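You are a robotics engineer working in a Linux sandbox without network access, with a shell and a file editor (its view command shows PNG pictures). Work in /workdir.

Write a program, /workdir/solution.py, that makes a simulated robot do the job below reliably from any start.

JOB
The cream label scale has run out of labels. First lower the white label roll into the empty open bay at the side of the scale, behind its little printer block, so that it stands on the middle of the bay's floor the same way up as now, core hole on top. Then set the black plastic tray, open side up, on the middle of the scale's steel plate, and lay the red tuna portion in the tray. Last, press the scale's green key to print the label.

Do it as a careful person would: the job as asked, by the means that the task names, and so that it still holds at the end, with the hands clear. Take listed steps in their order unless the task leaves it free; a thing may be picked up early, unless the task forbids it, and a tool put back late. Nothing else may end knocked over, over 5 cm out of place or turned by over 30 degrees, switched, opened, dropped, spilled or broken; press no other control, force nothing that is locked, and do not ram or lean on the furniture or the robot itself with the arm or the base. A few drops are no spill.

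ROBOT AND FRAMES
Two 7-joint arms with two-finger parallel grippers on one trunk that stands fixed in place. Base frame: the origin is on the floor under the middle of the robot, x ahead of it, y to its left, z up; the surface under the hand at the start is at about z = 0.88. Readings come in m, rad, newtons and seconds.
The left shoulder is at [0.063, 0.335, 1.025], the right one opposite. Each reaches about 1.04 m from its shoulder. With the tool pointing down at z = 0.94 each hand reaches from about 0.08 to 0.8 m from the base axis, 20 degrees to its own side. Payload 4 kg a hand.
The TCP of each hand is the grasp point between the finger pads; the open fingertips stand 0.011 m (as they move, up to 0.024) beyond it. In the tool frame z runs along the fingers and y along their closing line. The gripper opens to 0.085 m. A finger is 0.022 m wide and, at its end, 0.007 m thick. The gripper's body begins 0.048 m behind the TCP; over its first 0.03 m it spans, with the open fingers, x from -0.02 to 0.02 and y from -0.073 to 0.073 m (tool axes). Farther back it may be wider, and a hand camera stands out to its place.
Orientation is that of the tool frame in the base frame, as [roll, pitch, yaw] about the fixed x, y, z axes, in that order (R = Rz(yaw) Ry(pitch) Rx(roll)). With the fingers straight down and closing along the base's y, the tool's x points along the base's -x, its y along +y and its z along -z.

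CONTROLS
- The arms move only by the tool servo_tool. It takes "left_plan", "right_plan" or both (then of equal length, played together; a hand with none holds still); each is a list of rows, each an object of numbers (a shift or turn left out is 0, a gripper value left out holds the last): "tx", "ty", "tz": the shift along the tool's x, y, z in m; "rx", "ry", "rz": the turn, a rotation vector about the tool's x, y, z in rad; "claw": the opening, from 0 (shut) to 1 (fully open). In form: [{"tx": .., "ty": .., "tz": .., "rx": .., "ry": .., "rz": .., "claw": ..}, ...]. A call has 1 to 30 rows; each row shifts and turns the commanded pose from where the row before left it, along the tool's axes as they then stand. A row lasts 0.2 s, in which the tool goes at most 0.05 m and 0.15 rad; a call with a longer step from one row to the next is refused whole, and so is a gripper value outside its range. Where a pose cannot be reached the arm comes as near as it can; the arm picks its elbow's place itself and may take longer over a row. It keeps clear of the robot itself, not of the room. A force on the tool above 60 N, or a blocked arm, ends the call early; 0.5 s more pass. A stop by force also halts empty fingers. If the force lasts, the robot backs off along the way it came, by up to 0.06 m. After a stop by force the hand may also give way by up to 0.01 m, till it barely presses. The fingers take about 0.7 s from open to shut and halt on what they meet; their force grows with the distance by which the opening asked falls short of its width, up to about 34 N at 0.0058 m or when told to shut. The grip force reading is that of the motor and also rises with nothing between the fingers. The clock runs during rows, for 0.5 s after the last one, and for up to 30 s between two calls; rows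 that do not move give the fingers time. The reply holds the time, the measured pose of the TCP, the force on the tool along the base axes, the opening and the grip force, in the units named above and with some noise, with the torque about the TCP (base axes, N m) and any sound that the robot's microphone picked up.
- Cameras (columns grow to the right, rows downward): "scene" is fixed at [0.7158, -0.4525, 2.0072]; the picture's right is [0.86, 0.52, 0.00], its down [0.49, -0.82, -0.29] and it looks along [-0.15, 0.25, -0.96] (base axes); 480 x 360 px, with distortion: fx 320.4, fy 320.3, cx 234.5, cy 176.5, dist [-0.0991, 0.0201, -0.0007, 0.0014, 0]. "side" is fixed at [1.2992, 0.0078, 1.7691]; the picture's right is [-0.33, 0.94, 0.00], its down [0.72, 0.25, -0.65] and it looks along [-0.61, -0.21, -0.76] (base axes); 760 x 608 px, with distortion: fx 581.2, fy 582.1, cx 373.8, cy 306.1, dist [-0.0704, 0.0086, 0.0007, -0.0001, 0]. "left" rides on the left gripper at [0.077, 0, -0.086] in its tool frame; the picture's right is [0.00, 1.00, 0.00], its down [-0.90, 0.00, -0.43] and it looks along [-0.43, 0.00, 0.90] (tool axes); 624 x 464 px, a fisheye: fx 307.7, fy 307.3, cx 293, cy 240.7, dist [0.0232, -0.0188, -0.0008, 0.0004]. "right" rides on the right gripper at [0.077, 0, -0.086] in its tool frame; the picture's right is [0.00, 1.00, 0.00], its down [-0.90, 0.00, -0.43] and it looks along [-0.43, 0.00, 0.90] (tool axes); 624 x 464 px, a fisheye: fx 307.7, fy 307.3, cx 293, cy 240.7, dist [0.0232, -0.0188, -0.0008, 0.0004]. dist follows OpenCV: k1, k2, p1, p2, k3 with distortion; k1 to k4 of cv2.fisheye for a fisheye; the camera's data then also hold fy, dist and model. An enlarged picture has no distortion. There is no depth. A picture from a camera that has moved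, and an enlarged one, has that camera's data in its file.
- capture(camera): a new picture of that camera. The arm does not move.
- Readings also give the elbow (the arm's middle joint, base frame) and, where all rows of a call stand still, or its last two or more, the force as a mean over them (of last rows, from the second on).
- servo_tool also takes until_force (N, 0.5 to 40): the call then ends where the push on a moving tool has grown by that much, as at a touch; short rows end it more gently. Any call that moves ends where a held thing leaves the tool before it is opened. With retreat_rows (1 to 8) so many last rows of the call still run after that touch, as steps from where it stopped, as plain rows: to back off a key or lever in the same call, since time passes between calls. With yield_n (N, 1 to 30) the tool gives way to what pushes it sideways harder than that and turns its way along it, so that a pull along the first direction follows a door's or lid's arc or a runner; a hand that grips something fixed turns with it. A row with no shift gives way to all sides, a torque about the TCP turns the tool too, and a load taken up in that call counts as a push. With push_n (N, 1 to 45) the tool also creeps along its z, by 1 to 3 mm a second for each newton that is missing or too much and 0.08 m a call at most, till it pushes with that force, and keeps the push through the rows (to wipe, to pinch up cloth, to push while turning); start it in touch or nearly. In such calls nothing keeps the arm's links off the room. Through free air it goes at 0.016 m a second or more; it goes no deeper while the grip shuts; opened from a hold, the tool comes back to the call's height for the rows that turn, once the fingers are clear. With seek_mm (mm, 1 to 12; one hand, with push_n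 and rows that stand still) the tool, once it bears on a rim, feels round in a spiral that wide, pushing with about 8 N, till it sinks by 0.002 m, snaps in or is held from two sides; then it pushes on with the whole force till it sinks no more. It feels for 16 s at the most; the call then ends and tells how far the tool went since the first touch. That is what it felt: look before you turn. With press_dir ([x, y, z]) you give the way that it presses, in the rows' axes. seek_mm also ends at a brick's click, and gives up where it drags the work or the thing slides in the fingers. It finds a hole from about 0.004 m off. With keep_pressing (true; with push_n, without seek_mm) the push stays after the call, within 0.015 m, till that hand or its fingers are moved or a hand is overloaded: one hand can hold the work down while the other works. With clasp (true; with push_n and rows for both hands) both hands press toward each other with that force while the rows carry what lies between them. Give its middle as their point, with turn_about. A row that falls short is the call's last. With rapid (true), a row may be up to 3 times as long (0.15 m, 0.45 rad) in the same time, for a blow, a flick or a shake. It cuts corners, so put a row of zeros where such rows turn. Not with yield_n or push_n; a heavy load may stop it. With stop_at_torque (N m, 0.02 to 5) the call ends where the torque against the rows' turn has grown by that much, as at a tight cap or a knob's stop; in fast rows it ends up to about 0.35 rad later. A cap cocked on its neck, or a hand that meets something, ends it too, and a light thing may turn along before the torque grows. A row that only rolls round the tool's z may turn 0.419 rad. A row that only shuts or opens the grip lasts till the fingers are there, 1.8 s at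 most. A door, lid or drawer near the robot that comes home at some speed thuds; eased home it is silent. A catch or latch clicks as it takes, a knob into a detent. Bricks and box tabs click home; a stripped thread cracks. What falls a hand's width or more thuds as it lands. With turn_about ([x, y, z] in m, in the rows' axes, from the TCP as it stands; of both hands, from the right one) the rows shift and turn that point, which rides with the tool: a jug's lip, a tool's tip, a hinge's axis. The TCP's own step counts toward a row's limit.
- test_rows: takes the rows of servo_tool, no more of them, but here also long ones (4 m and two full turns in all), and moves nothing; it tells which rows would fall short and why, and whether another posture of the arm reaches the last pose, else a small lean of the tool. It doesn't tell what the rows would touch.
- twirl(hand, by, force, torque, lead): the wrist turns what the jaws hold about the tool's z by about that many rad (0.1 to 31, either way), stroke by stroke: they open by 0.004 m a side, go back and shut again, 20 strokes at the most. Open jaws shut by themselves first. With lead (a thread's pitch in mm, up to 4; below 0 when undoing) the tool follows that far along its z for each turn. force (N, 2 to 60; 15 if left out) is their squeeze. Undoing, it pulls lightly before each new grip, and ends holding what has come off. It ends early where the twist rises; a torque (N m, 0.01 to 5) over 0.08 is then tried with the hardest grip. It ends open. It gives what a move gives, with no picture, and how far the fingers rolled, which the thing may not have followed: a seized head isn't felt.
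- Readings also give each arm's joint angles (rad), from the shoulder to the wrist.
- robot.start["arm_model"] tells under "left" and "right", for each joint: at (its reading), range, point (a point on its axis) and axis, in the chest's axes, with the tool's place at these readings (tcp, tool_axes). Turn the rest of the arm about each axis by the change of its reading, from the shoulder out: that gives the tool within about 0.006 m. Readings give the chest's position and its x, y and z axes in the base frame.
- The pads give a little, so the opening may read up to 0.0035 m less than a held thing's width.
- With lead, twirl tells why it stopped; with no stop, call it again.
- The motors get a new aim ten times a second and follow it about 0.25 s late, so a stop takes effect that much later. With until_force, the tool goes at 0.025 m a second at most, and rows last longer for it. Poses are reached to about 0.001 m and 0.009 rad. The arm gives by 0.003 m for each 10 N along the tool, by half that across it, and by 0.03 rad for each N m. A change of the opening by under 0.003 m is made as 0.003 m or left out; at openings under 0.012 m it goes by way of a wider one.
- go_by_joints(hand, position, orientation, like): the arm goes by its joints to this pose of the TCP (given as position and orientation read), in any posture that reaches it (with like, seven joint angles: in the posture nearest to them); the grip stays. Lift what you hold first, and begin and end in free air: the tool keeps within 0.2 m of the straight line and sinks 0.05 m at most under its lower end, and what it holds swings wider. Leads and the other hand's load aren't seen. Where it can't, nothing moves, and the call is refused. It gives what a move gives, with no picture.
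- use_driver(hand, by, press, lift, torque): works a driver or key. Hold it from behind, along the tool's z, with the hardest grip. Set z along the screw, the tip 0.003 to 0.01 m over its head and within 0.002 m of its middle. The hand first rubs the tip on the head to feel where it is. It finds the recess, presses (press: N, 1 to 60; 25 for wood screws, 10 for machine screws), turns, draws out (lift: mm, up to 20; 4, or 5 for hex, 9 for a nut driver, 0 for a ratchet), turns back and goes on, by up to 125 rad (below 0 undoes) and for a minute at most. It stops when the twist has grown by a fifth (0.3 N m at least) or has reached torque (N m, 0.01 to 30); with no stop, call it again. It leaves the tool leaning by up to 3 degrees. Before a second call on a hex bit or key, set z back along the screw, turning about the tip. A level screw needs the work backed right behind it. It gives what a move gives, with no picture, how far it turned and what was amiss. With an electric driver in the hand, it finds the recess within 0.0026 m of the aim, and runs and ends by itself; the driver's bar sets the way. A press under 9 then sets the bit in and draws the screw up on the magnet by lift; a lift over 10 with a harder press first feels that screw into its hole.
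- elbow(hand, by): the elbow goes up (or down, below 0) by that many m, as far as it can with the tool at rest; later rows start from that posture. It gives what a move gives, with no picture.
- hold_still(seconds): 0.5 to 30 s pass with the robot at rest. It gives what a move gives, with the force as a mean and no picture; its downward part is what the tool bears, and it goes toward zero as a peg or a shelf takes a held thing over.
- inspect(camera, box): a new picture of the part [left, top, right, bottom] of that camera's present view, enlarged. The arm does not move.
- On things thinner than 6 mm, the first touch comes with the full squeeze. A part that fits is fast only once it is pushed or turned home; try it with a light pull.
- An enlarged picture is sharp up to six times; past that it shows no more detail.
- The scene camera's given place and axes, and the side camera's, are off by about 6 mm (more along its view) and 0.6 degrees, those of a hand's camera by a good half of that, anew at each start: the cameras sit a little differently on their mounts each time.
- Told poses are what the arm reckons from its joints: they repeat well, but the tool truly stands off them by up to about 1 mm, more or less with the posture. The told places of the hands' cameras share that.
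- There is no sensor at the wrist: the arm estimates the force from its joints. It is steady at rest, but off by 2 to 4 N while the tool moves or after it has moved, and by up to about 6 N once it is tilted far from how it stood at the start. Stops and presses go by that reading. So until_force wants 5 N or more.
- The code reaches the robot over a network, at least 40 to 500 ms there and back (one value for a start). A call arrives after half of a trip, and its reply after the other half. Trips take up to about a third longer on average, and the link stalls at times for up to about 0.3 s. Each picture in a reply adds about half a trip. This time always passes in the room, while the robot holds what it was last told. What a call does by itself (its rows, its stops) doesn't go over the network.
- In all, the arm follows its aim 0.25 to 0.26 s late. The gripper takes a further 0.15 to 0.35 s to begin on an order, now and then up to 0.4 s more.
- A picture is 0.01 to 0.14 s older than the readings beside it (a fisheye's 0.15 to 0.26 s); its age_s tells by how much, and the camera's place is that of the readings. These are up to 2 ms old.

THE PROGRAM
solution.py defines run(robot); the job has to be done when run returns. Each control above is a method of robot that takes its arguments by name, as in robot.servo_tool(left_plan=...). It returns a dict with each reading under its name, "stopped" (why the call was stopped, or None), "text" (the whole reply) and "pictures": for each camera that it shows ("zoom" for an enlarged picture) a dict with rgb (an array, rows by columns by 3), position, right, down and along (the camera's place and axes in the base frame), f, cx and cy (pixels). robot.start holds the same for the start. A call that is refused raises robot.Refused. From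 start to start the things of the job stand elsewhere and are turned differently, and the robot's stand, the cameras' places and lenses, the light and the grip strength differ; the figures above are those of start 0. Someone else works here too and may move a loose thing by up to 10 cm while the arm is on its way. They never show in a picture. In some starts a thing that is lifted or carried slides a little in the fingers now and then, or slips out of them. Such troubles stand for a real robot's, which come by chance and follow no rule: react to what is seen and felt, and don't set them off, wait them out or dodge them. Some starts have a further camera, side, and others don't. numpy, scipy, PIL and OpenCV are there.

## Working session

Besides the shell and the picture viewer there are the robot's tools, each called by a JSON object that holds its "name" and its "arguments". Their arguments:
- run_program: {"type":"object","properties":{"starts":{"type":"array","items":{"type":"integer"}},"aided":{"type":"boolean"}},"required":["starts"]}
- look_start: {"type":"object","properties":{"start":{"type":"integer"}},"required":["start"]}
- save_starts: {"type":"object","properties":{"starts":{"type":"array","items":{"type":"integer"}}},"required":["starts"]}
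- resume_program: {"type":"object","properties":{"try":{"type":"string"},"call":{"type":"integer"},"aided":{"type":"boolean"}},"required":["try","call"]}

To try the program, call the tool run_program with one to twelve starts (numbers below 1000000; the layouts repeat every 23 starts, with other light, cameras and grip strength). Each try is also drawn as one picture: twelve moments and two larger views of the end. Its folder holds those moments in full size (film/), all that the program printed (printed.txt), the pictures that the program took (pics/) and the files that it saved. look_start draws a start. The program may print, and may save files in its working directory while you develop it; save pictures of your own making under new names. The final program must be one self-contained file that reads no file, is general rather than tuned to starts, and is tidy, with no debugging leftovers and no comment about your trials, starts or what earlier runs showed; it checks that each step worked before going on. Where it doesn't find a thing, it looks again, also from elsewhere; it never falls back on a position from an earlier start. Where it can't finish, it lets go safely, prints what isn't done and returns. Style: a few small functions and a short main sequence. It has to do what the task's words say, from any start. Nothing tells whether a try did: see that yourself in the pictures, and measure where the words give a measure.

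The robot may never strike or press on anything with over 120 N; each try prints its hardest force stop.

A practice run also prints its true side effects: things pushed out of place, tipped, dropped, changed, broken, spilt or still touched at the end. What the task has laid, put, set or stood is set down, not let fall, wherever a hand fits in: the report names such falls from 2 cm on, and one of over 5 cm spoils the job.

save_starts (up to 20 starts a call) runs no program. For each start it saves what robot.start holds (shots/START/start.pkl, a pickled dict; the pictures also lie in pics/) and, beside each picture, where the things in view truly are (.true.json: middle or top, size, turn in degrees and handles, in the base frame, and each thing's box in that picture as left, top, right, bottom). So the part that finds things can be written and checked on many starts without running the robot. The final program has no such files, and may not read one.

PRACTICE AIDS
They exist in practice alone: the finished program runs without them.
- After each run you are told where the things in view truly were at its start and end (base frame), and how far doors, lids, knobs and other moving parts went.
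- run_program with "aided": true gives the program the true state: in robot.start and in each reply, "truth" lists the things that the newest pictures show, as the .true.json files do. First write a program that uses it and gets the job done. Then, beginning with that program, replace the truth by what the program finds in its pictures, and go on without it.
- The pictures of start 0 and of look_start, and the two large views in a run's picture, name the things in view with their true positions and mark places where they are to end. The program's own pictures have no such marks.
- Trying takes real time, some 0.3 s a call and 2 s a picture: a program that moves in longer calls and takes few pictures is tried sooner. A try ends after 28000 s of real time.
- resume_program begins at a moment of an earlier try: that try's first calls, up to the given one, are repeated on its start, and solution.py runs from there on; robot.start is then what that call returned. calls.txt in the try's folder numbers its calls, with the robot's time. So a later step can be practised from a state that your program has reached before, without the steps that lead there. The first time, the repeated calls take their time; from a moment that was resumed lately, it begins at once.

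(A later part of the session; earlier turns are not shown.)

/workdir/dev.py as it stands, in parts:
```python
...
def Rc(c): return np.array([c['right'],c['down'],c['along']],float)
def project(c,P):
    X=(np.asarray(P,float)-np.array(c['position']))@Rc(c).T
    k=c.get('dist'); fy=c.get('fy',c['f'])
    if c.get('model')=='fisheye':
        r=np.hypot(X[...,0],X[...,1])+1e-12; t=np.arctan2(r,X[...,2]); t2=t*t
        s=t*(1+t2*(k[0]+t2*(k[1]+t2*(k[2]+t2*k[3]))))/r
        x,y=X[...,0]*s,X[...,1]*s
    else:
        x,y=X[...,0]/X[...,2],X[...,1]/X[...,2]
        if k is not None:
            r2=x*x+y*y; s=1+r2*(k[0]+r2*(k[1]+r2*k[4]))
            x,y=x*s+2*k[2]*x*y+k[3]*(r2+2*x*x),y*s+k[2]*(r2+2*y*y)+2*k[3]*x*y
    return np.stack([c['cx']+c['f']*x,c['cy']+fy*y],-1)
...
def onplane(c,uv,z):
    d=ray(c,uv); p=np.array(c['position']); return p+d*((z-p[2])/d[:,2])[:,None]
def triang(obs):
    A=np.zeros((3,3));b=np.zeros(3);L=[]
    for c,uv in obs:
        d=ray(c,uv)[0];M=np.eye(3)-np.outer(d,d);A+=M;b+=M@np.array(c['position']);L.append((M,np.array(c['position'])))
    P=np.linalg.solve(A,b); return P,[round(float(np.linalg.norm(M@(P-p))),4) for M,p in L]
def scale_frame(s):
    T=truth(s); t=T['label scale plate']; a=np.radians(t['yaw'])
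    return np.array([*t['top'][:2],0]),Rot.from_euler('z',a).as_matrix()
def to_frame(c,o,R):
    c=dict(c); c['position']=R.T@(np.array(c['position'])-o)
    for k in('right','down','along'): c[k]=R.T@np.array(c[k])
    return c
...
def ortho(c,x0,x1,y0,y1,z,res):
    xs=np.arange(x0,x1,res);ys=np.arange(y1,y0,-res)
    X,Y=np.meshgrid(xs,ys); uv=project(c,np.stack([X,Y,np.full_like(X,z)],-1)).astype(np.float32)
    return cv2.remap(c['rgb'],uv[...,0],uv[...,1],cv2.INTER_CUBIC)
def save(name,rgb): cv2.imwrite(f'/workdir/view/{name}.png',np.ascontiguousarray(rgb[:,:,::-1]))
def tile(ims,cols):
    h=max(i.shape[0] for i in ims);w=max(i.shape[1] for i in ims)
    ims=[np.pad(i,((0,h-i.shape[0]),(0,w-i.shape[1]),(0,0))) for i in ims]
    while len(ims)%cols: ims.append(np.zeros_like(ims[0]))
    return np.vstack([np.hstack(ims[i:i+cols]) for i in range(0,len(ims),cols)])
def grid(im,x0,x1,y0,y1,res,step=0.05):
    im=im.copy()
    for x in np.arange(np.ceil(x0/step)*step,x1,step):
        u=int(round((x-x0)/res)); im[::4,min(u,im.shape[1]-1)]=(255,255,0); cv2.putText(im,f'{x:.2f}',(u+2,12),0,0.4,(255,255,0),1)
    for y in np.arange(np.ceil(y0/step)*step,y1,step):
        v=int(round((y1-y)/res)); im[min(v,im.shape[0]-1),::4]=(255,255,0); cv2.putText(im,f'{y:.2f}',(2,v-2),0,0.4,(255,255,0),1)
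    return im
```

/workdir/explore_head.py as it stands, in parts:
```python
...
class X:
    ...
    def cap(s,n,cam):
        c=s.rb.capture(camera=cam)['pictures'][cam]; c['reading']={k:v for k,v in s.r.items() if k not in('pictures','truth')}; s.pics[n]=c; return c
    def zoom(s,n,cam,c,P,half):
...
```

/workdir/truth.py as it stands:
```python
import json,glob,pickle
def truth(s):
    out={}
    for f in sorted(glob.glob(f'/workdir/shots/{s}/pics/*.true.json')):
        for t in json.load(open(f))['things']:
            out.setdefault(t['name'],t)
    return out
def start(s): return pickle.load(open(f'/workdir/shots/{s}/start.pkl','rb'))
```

View /workdir/view/sv1.png

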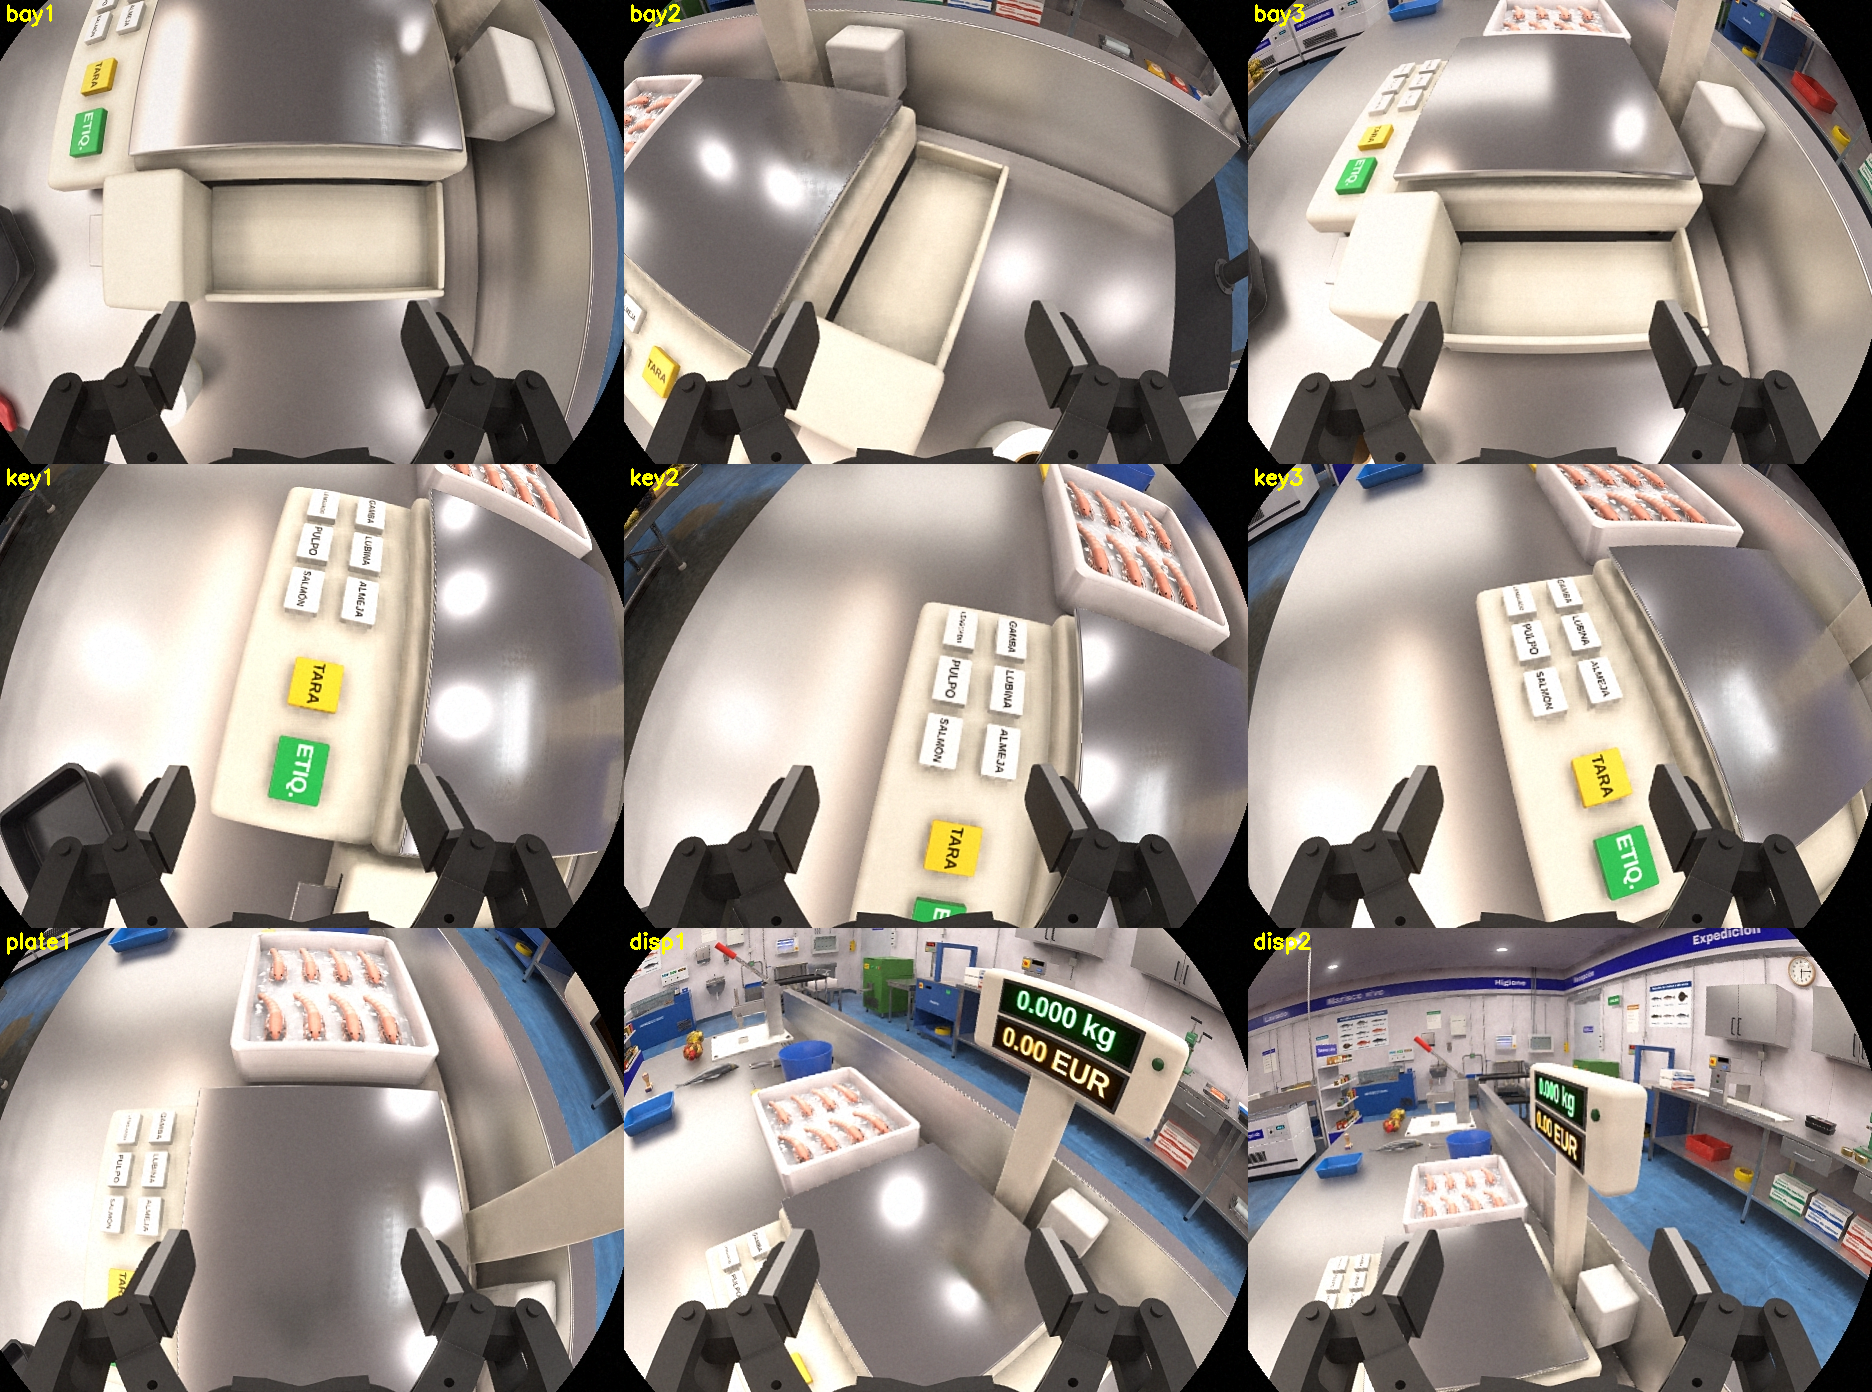

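View /workdir/view/sv2.png

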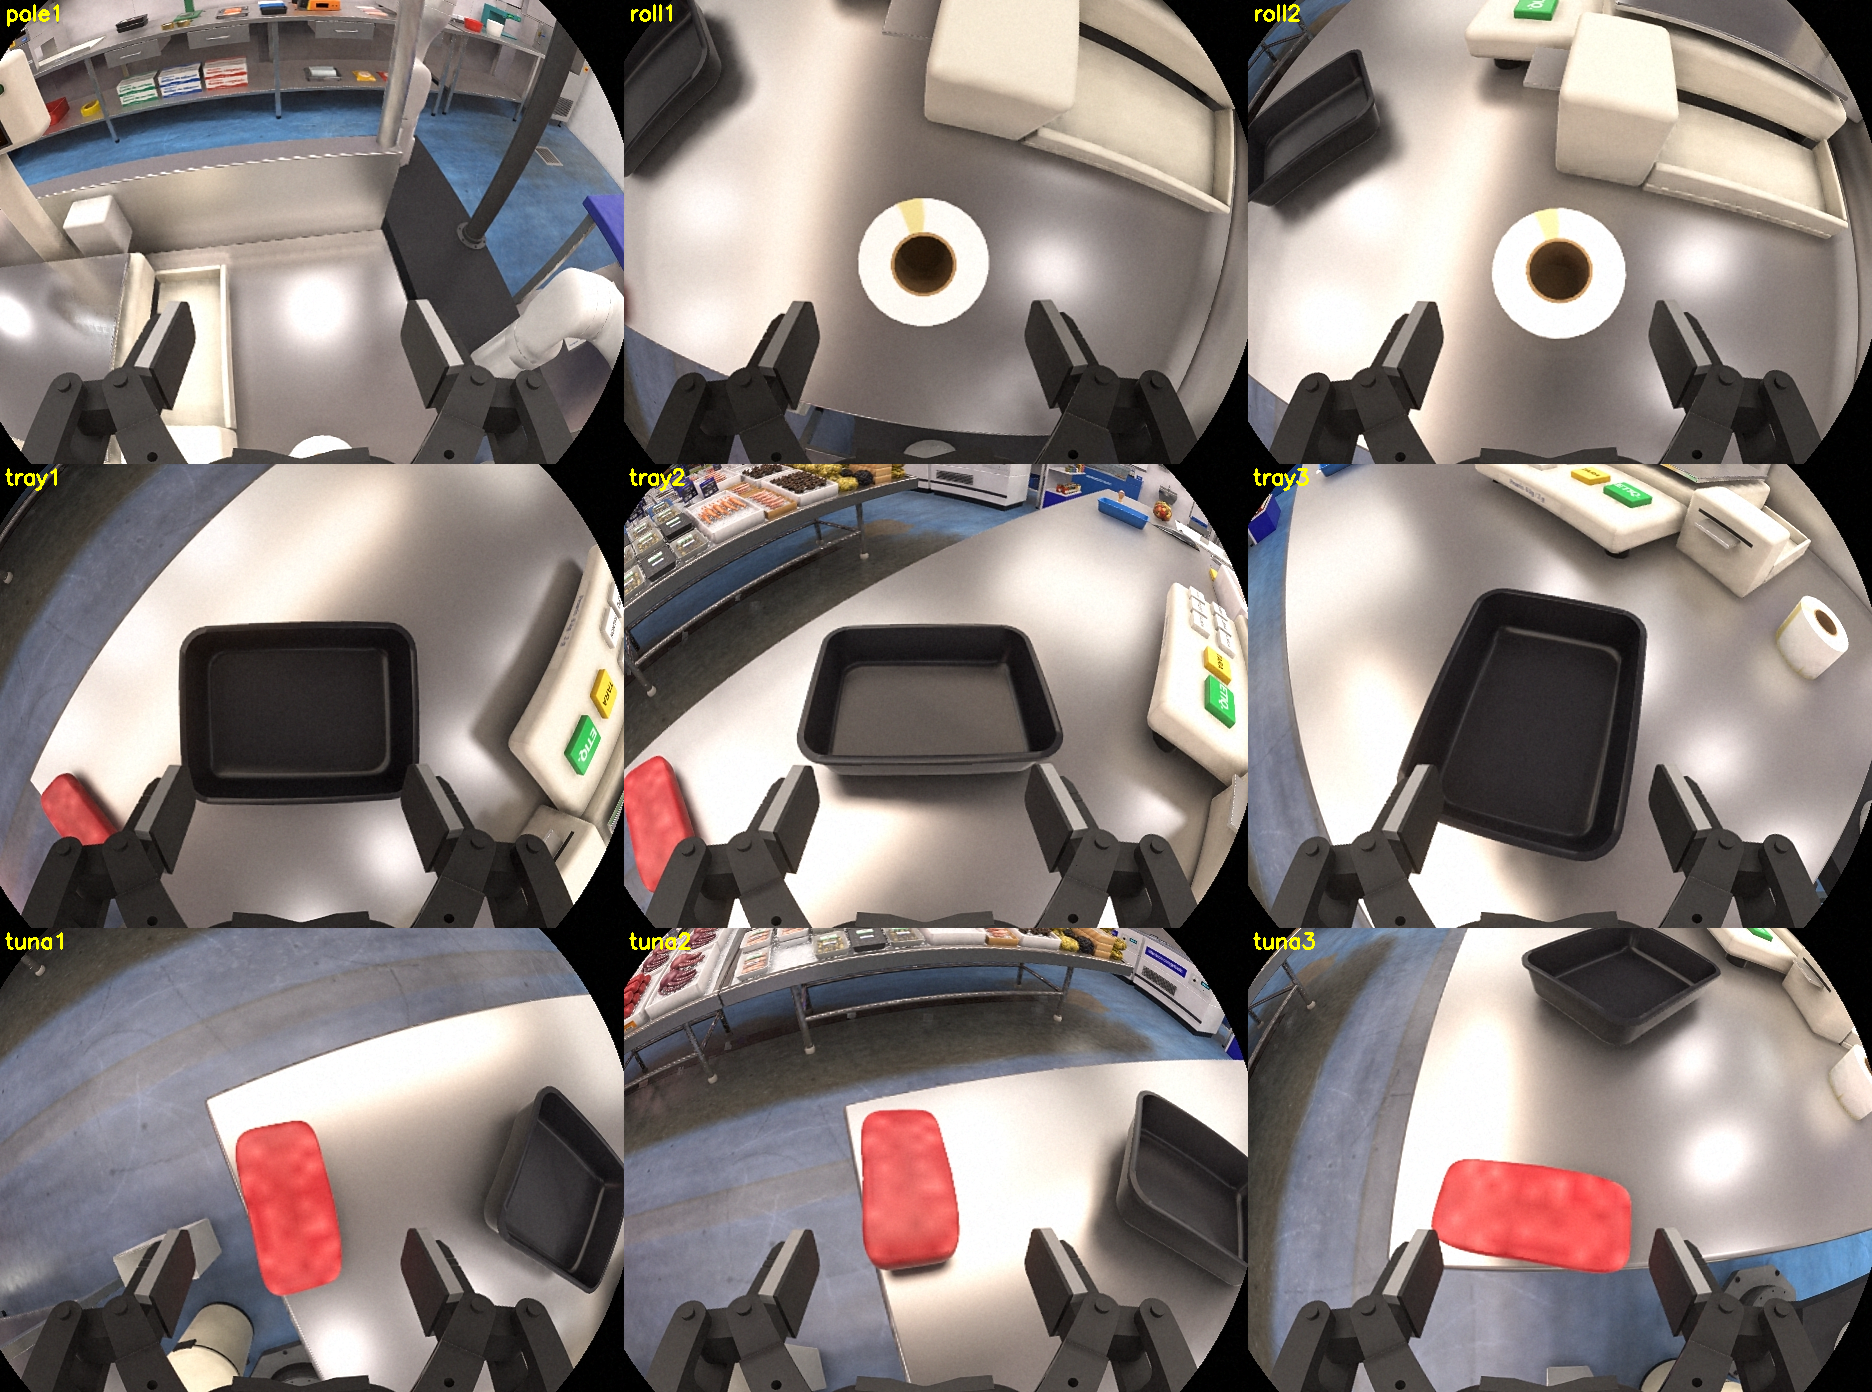

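View /workdir/view/sv3.png

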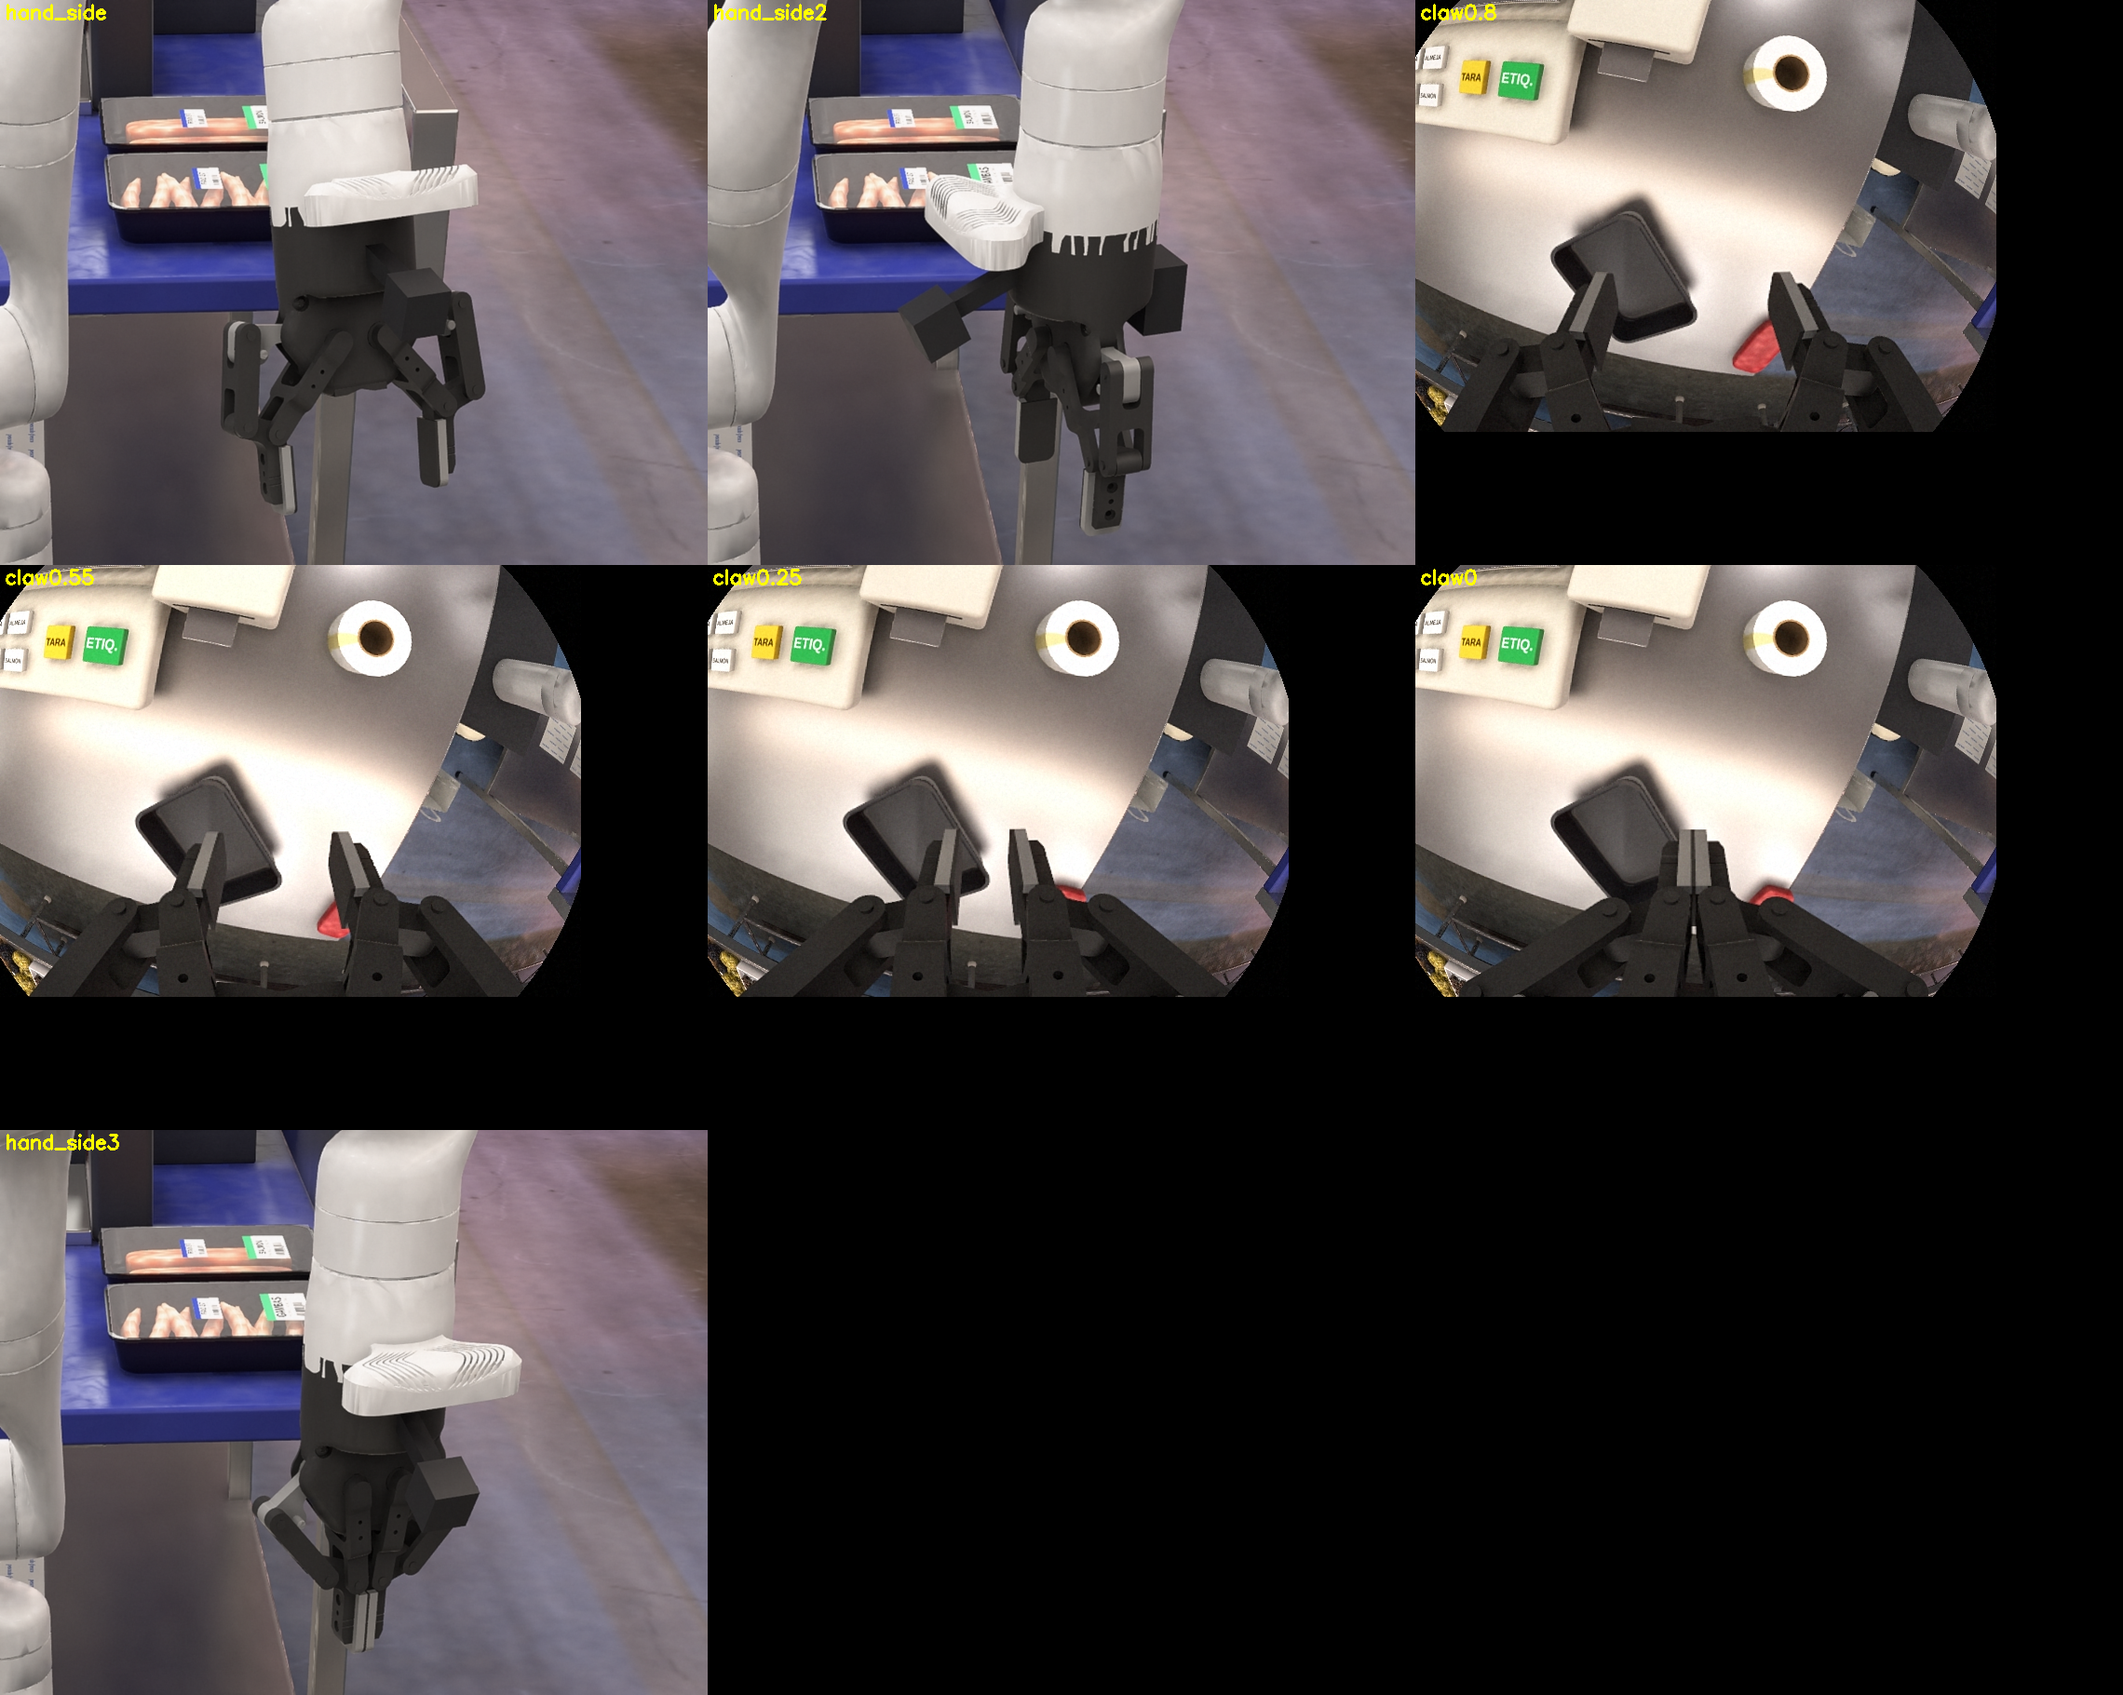

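```bash
cd /workdir; python3 - <<'E'
from dev import *
from scipy.optimize import least_squares
np.set_printoptions(precision=4,suppress=True,linewidth=150)
P=pickle.load(open('runs/004_start3/pics.pkl','rb'))
# roll core centre and key centres in every view -> hand-eye correction
def blob(c,p,z,fn,half=0.04,res=0.0004):
    im=ortho(c,p[0]-half,p[0]+half,p[1]-half,p[1]+half,z,res).astype(float)
    m=fn(im).astype(np.uint8); m=cv2.morphologyEx(m,cv2.MORPH_OPEN,np.ones((3,3)))
    cs,_=cv2.findContours(m,cv2.RETR_EXTERNAL,cv2.CHAIN_APPROX_NONE); k=max(cs,key=cv2.contourArea)
    (u,v),wh,a=cv2.minAreaRect(k)
    q=np.array([p[0]-half+u*res,p[1]+half-v*res,z]); return q,np.array(wh)*res
green=lambda im:(im[...,1]-im[...,0]>40); yellow=lambda im:(im[...,1]-im[...,2]>80); core=lambda im:(im[...,2]<110)
obs=[]
for n,p,z,fn,half in [(n,(0.705,0.49),0.953,green,0.04) for n in('bay1','key1','claw0','key3','tray1','bay3')]+[(n,(0.775,0.49),0.953,yellow,0.04) for n in('bay1','key1','key2','key3','claw0')]+[(n,(0.431,0.42),0.94,core,0.028) for n in('roll1','roll2','claw0','tray3')]:
    q,wh=blob(P[n],p,z,fn,half); print(n,q,(q[:2]-p)*1000,wh)
    obs.append((n,project(P[n],q),np.array([*p,z])))
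def corr(c,d):
    c=dict(c); R=Rc(c); c['position']=c['position']+d[:3]@R
    R=Rot.from_rotvec(d[3:]).as_matrix().T@R
    c['right'],c['down'],c['along']=R; return c
use=[o for o in obs if (o[0],o[2][2]) not in[('tray1',0.953),('bay3',0.953)]]
f=lambda d:np.r_[np.concatenate([project(corr(P[n],d),X)-uv for n,uv,X in use]),d[:3]/0.004,d[3:]/0.006]
r=least_squares(f,np.zeros(6),loss='soft_l1'); print(r.x,r.fun.round(1))
o,R=scale_frame(3)
C={n:to_frame(corr(c,r.x),o,R) for n,c in P.items() if c.get('model')=='fisheye'}
pickle.dump(C,open('survey.pkl','wb'))
def g(n,x0,x1,y0,y1,z,res=0.0005,step=0.02):
    im=grid(ortho(C[n],x0,x1,y0,y1,z,res),x0,x1,y0,y1,res,step); cv2.putText(im,f'{n} z={z}',(60,40),0,0.7,(255,0,0),2); return im
save('m1',np.vstack([g('key2',-0.22,0.2,-0.32,-0.1,0.953),g('key1',-0.22,0.2,-0.32,-0.1,0.953)]))
E
```

```text
bay1 [0.6986 0.4838 0.953 ] [-6.4 -6.2] [0.0452 0.0512]
key1 [0.7012 0.486  0.953 ] [-3.8 -4. ] [0.04 0.05]
claw0 [0.7014 0.4924 0.953 ] [-3.6  2.4] [0.0544 0.04  ]
key3 [0.6994 0.4876 0.953 ] [-5.6 -2.4] [0.0504 0.0408]
tray1 [0.7058 0.4838 0.953 ] [ 0.8 -6.2] [0.05  0.056]
bay3 [0.6928 0.4798 0.953 ] [-12.2 -10.2] [0.046  0.0556]
bay1 [0.7672 0.4834 0.953 ] [-7.8 -6.6] [0.0444 0.042 ]
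key1 [0.7714 0.4862 0.953 ] [-3.6 -3.8] [0.0404 0.0408]
key2 [0.7706 0.4856 0.953 ] [-4.4 -4.4] [0.04 0.04]
key3 [0.7696 0.488  0.953 ] [-5.4 -2. ] [0.0408 0.0404]
claw0 [0.7704 0.4928 0.953 ] [-4.6  2.8] [0.04  0.046]
roll1 [0.4275 0.4164 0.94  ] [-3.5472 -3.6096] [0.0395 0.0394]
roll2 [0.4271 0.4168 0.94  ] [-3.9412 -3.1647] [0.0374 0.0374]
claw0 [0.4268 0.4196 0.94  ] [-4.1595 -0.437 ] [0.0372 0.037 ]
tray3 [0.4244 0.4092 0.94  ] [ -6.6 -10.8] [0.0364 0.0344]
[ 0.0004 -0.0033  0.0018  0.0032 -0.0156  0.0022] [-0.7 -0.6  0.3 -0.1 -0.1  1.3 -0.4  0.1 -0.8 -0.9  0.6 -0.3 -0.1 -0.6  0.3 -0.3 -0.3  1.3 -0.4 -0.1  0.3 -0.5  0.5  1.2  0.1  1.   0.1 -0.8  0.5
  0.5 -2.6  0.4]
```

View /workdir/view/m1.png

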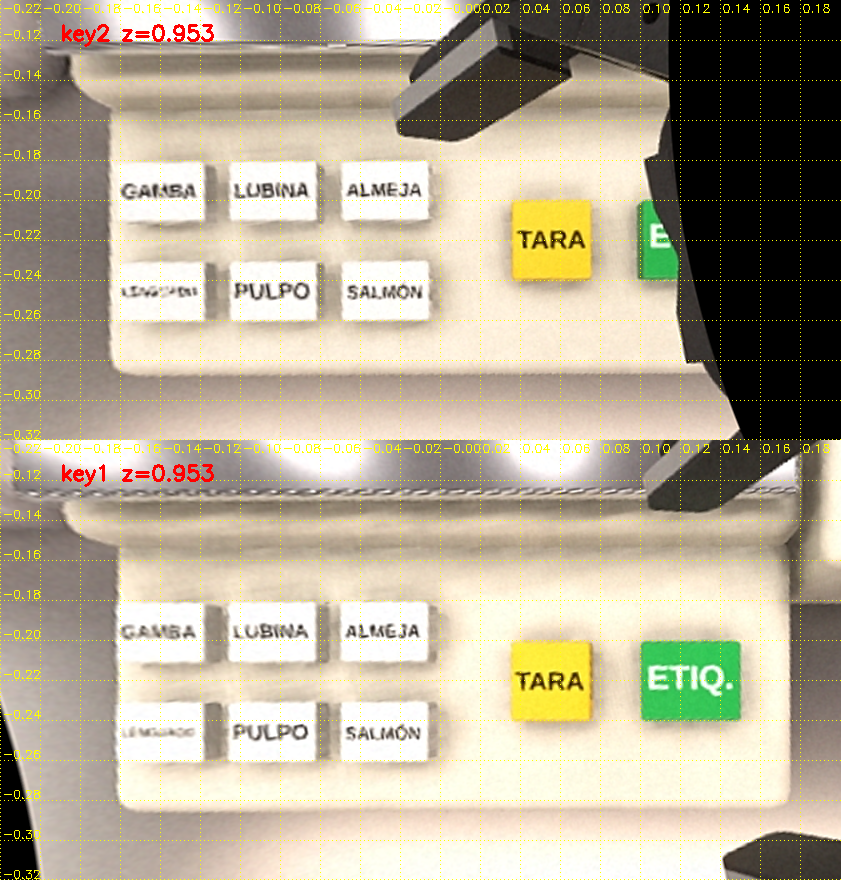

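```bash
cd /workdir; python3 - <<'E'
from dev import *
np.set_printoptions(precision=4,suppress=True,linewidth=150)
C=pickle.load(open('survey.pkl','rb'))
def T(name,*o): print(name,*triang([(C[n],uv) for n,uv in o]))
T('bay back outer top',('bay1',(445,295)),('bay2',(385,166)),('roll1',(606,212)),('roll2',(599,228)),('pole1',(228,266)))
T('bay back inner top',('bay1',(443,182)),('bay2',(293,141)),('bay3',(436,231)))
T('printer inner back',('bay1',(185,168)),('bay3',(192,192)),('roll2',(420,25)))
T('printer outer back',('bay2',(320,370)),('roll1',(455,98)),('roll2',(431,115)))
T('printer outer front',('bay1',(102,308)),('roll1',(302,88)),('roll2',(311,98)),('bay3',(80,300)))
T('splash top near corner',('pole1',(404,153)),('bay2',(618,136)))
print('splash foot',onplane(C['pole1'],[(384,230),(200,252)],0.88),onplane(C['bay2'],[(548,214),(330,135)],0.88))
T('disp upper right',('disp1',(570,116)),('disp2',(375,150)))
T('disp lower right',('disp1',(528,212)),('disp2',(358,266)))
T('disp upper left',('disp1',(362,42)),('disp2',(284,137)))
T('disp lower left',('disp1',(352,118)),('disp2',(283,205)))
T('lamp',('disp1',(533,136)),('disp2',(349,184)))
T('box',('bay1',(516,107)),('bay2',(282,33)),('bay3',(493,125)))
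T('plate far front',('plate1',(199,160)),('bay3',(210,39)))
T('plate near front',('bay1',(130,153)),('bay3',(146,177)))
T('plate near back',('bay1',(462,150)),('bay3',(447,178)))
S=[]
for s in (0,2,5,11,9,8):
    c=start(s)['pictures']['side']; im=c['rgb'].copy(); cv2.putText(im,str(s),(5,20),0,0.7,(255,255,0),2); S.append(im)
save('sides',tile(S[:4],2))
E
```

```text
bay back outer top [0.2985 0.1506 0.9177] [0.0012, 0.002, 0.002, 0.0015, 0.0036]
bay back inner top [0.1797 0.1549 0.9096] [0.0012, 0.0018, 0.0015]
printer inner back [ 0.1836 -0.091   0.978 ] [0.0019, 0.0021, 0.0029]
printer outer back [ 0.2958 -0.0917  0.9823] [0.0017, 0.0039, 0.0026]
printer outer front [ 0.3001 -0.1685  0.9785] [0.0024, 0.0064, 0.0019, 0.0079]
splash top near corner [0.5663 0.2134 1.063 ] [0.0063, 0.0063]
splash foot [[0.5792 0.2151 0.88  ]
 [0.2427 0.2085 0.88  ]] [[0.5744 0.2244 0.88  ]
 [0.2112 0.2145 0.88  ]]
disp upper right [0.1337 0.1602 1.2952] [0.0016, 0.0016]
disp lower right [0.1362 0.1508 1.193 ] [0.0001, 0.0001]
disp upper left [-0.1223  0.1526  1.2866] [0.0003, 0.0003]
disp lower left [-0.115   0.1478  1.1795] [0.0026, 0.0026]
lamp [0.1091 0.1501 1.2614] [0.0013, 0.0013]
box [0.1612 0.1601 1.0491] [0.0113, 0.0079, 0.0064]
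plate far front [-0.1716 -0.1452  0.9822] [0.0026, 0.0026]
plate near front [ 0.1665 -0.1418  0.9798] [0.0, 0.0]
plate near back [0.1663 0.1427 0.978 ] [0.0003, 0.0003]
```

```bash
cd /workdir; cat >> dev.py <<'E'
def wire(im,c,box,col=(255,0,255),k=1):
    x0,x1,y0,y1,z0,z1=box
    V=np.array([[x,y,z] for x in(x0,x1) for y in(y0,y1) for z in(z0,z1)])
    for i in range(8):
        for b in(1,2,4):
            if not i&b:
                L=np.linspace(V[i],V[i|b],60); L=L[(L-c['position'])@np.array(c['along'])>0.03]
                if len(L)>1:
                    uv=project(c,L); uv=uv[(abs(uv)<3000).all(1)]
                    cv2.polylines(im,[np.round(((uv+0.5)*k-0.5)*16).astype(np.int32)],False,col,1,cv2.LINE_AA,4)
E
python3 - <<'E'
from dev import *
C=pickle.load(open('survey.pkl','rb'))
def g(n,x0,x1,y0,y1,z,res=0.0005,step=0.02):
    im=grid(ortho(C[n],x0,x1,y0,y1,z,res),x0,x1,y0,y1,res,step); cv2.putText(im,f'{n} z={z}',(60,40),0,0.7,(255,0,0),2); return im
save('m1',np.hstack([g('bay1',0.13,0.35,-0.22,0.24,0.892),g('bay2',0.13,0.35,-0.22,0.24,0.892),g('bay1',0.13,0.35,-0.22,0.24,0.917),g('bay1',0.13,0.35,-0.22,0.24,0.985)]))
B=[(-0.6,0.577,0.215,0.25,0.88,1.06),(0.535,0.57,0.215,0.25,1.06,2.2),(-0.175,0.175,-0.15,0.15,0.895,0.97),(-0.168,0.168,-0.143,0.143,0.975,0.985),(-0.175,0.175,-0.29,-0.15,0.895,0.94),(0.18,0.298,-0.17,-0.088,0.88,0.985),(0.18,0.298,-0.088,0.153,0.88,0.917),
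(-0.135,0.14,0.145,0.195,1.175,1.305),(-0.03,0.03,0.16,0.19,0.9,1.18),(0.06,0.14,0.16,0.215,0.96,1.04),(-0.6,0.577,-0.67,0.215,0.87,0.88)]
ims=[]
for n in('bay2','disp1','disp2','pole1','bay3','tray3'):
    im=C[n]['rgb'].copy()
    for b in B: wire(im,C[n],b)
    ims.append(im)
save('m2',tile(ims,3))
ims=[]
for s in (0,2,5,11):
    c=to_frame(start(s)['pictures']['side'],*scale_frame(s)); im=c['rgb'].copy()
    for b in B: wire(im,c,b)
    ims.append(im)
save('m3',tile(ims,2))
E
```

```text
(no output)
```

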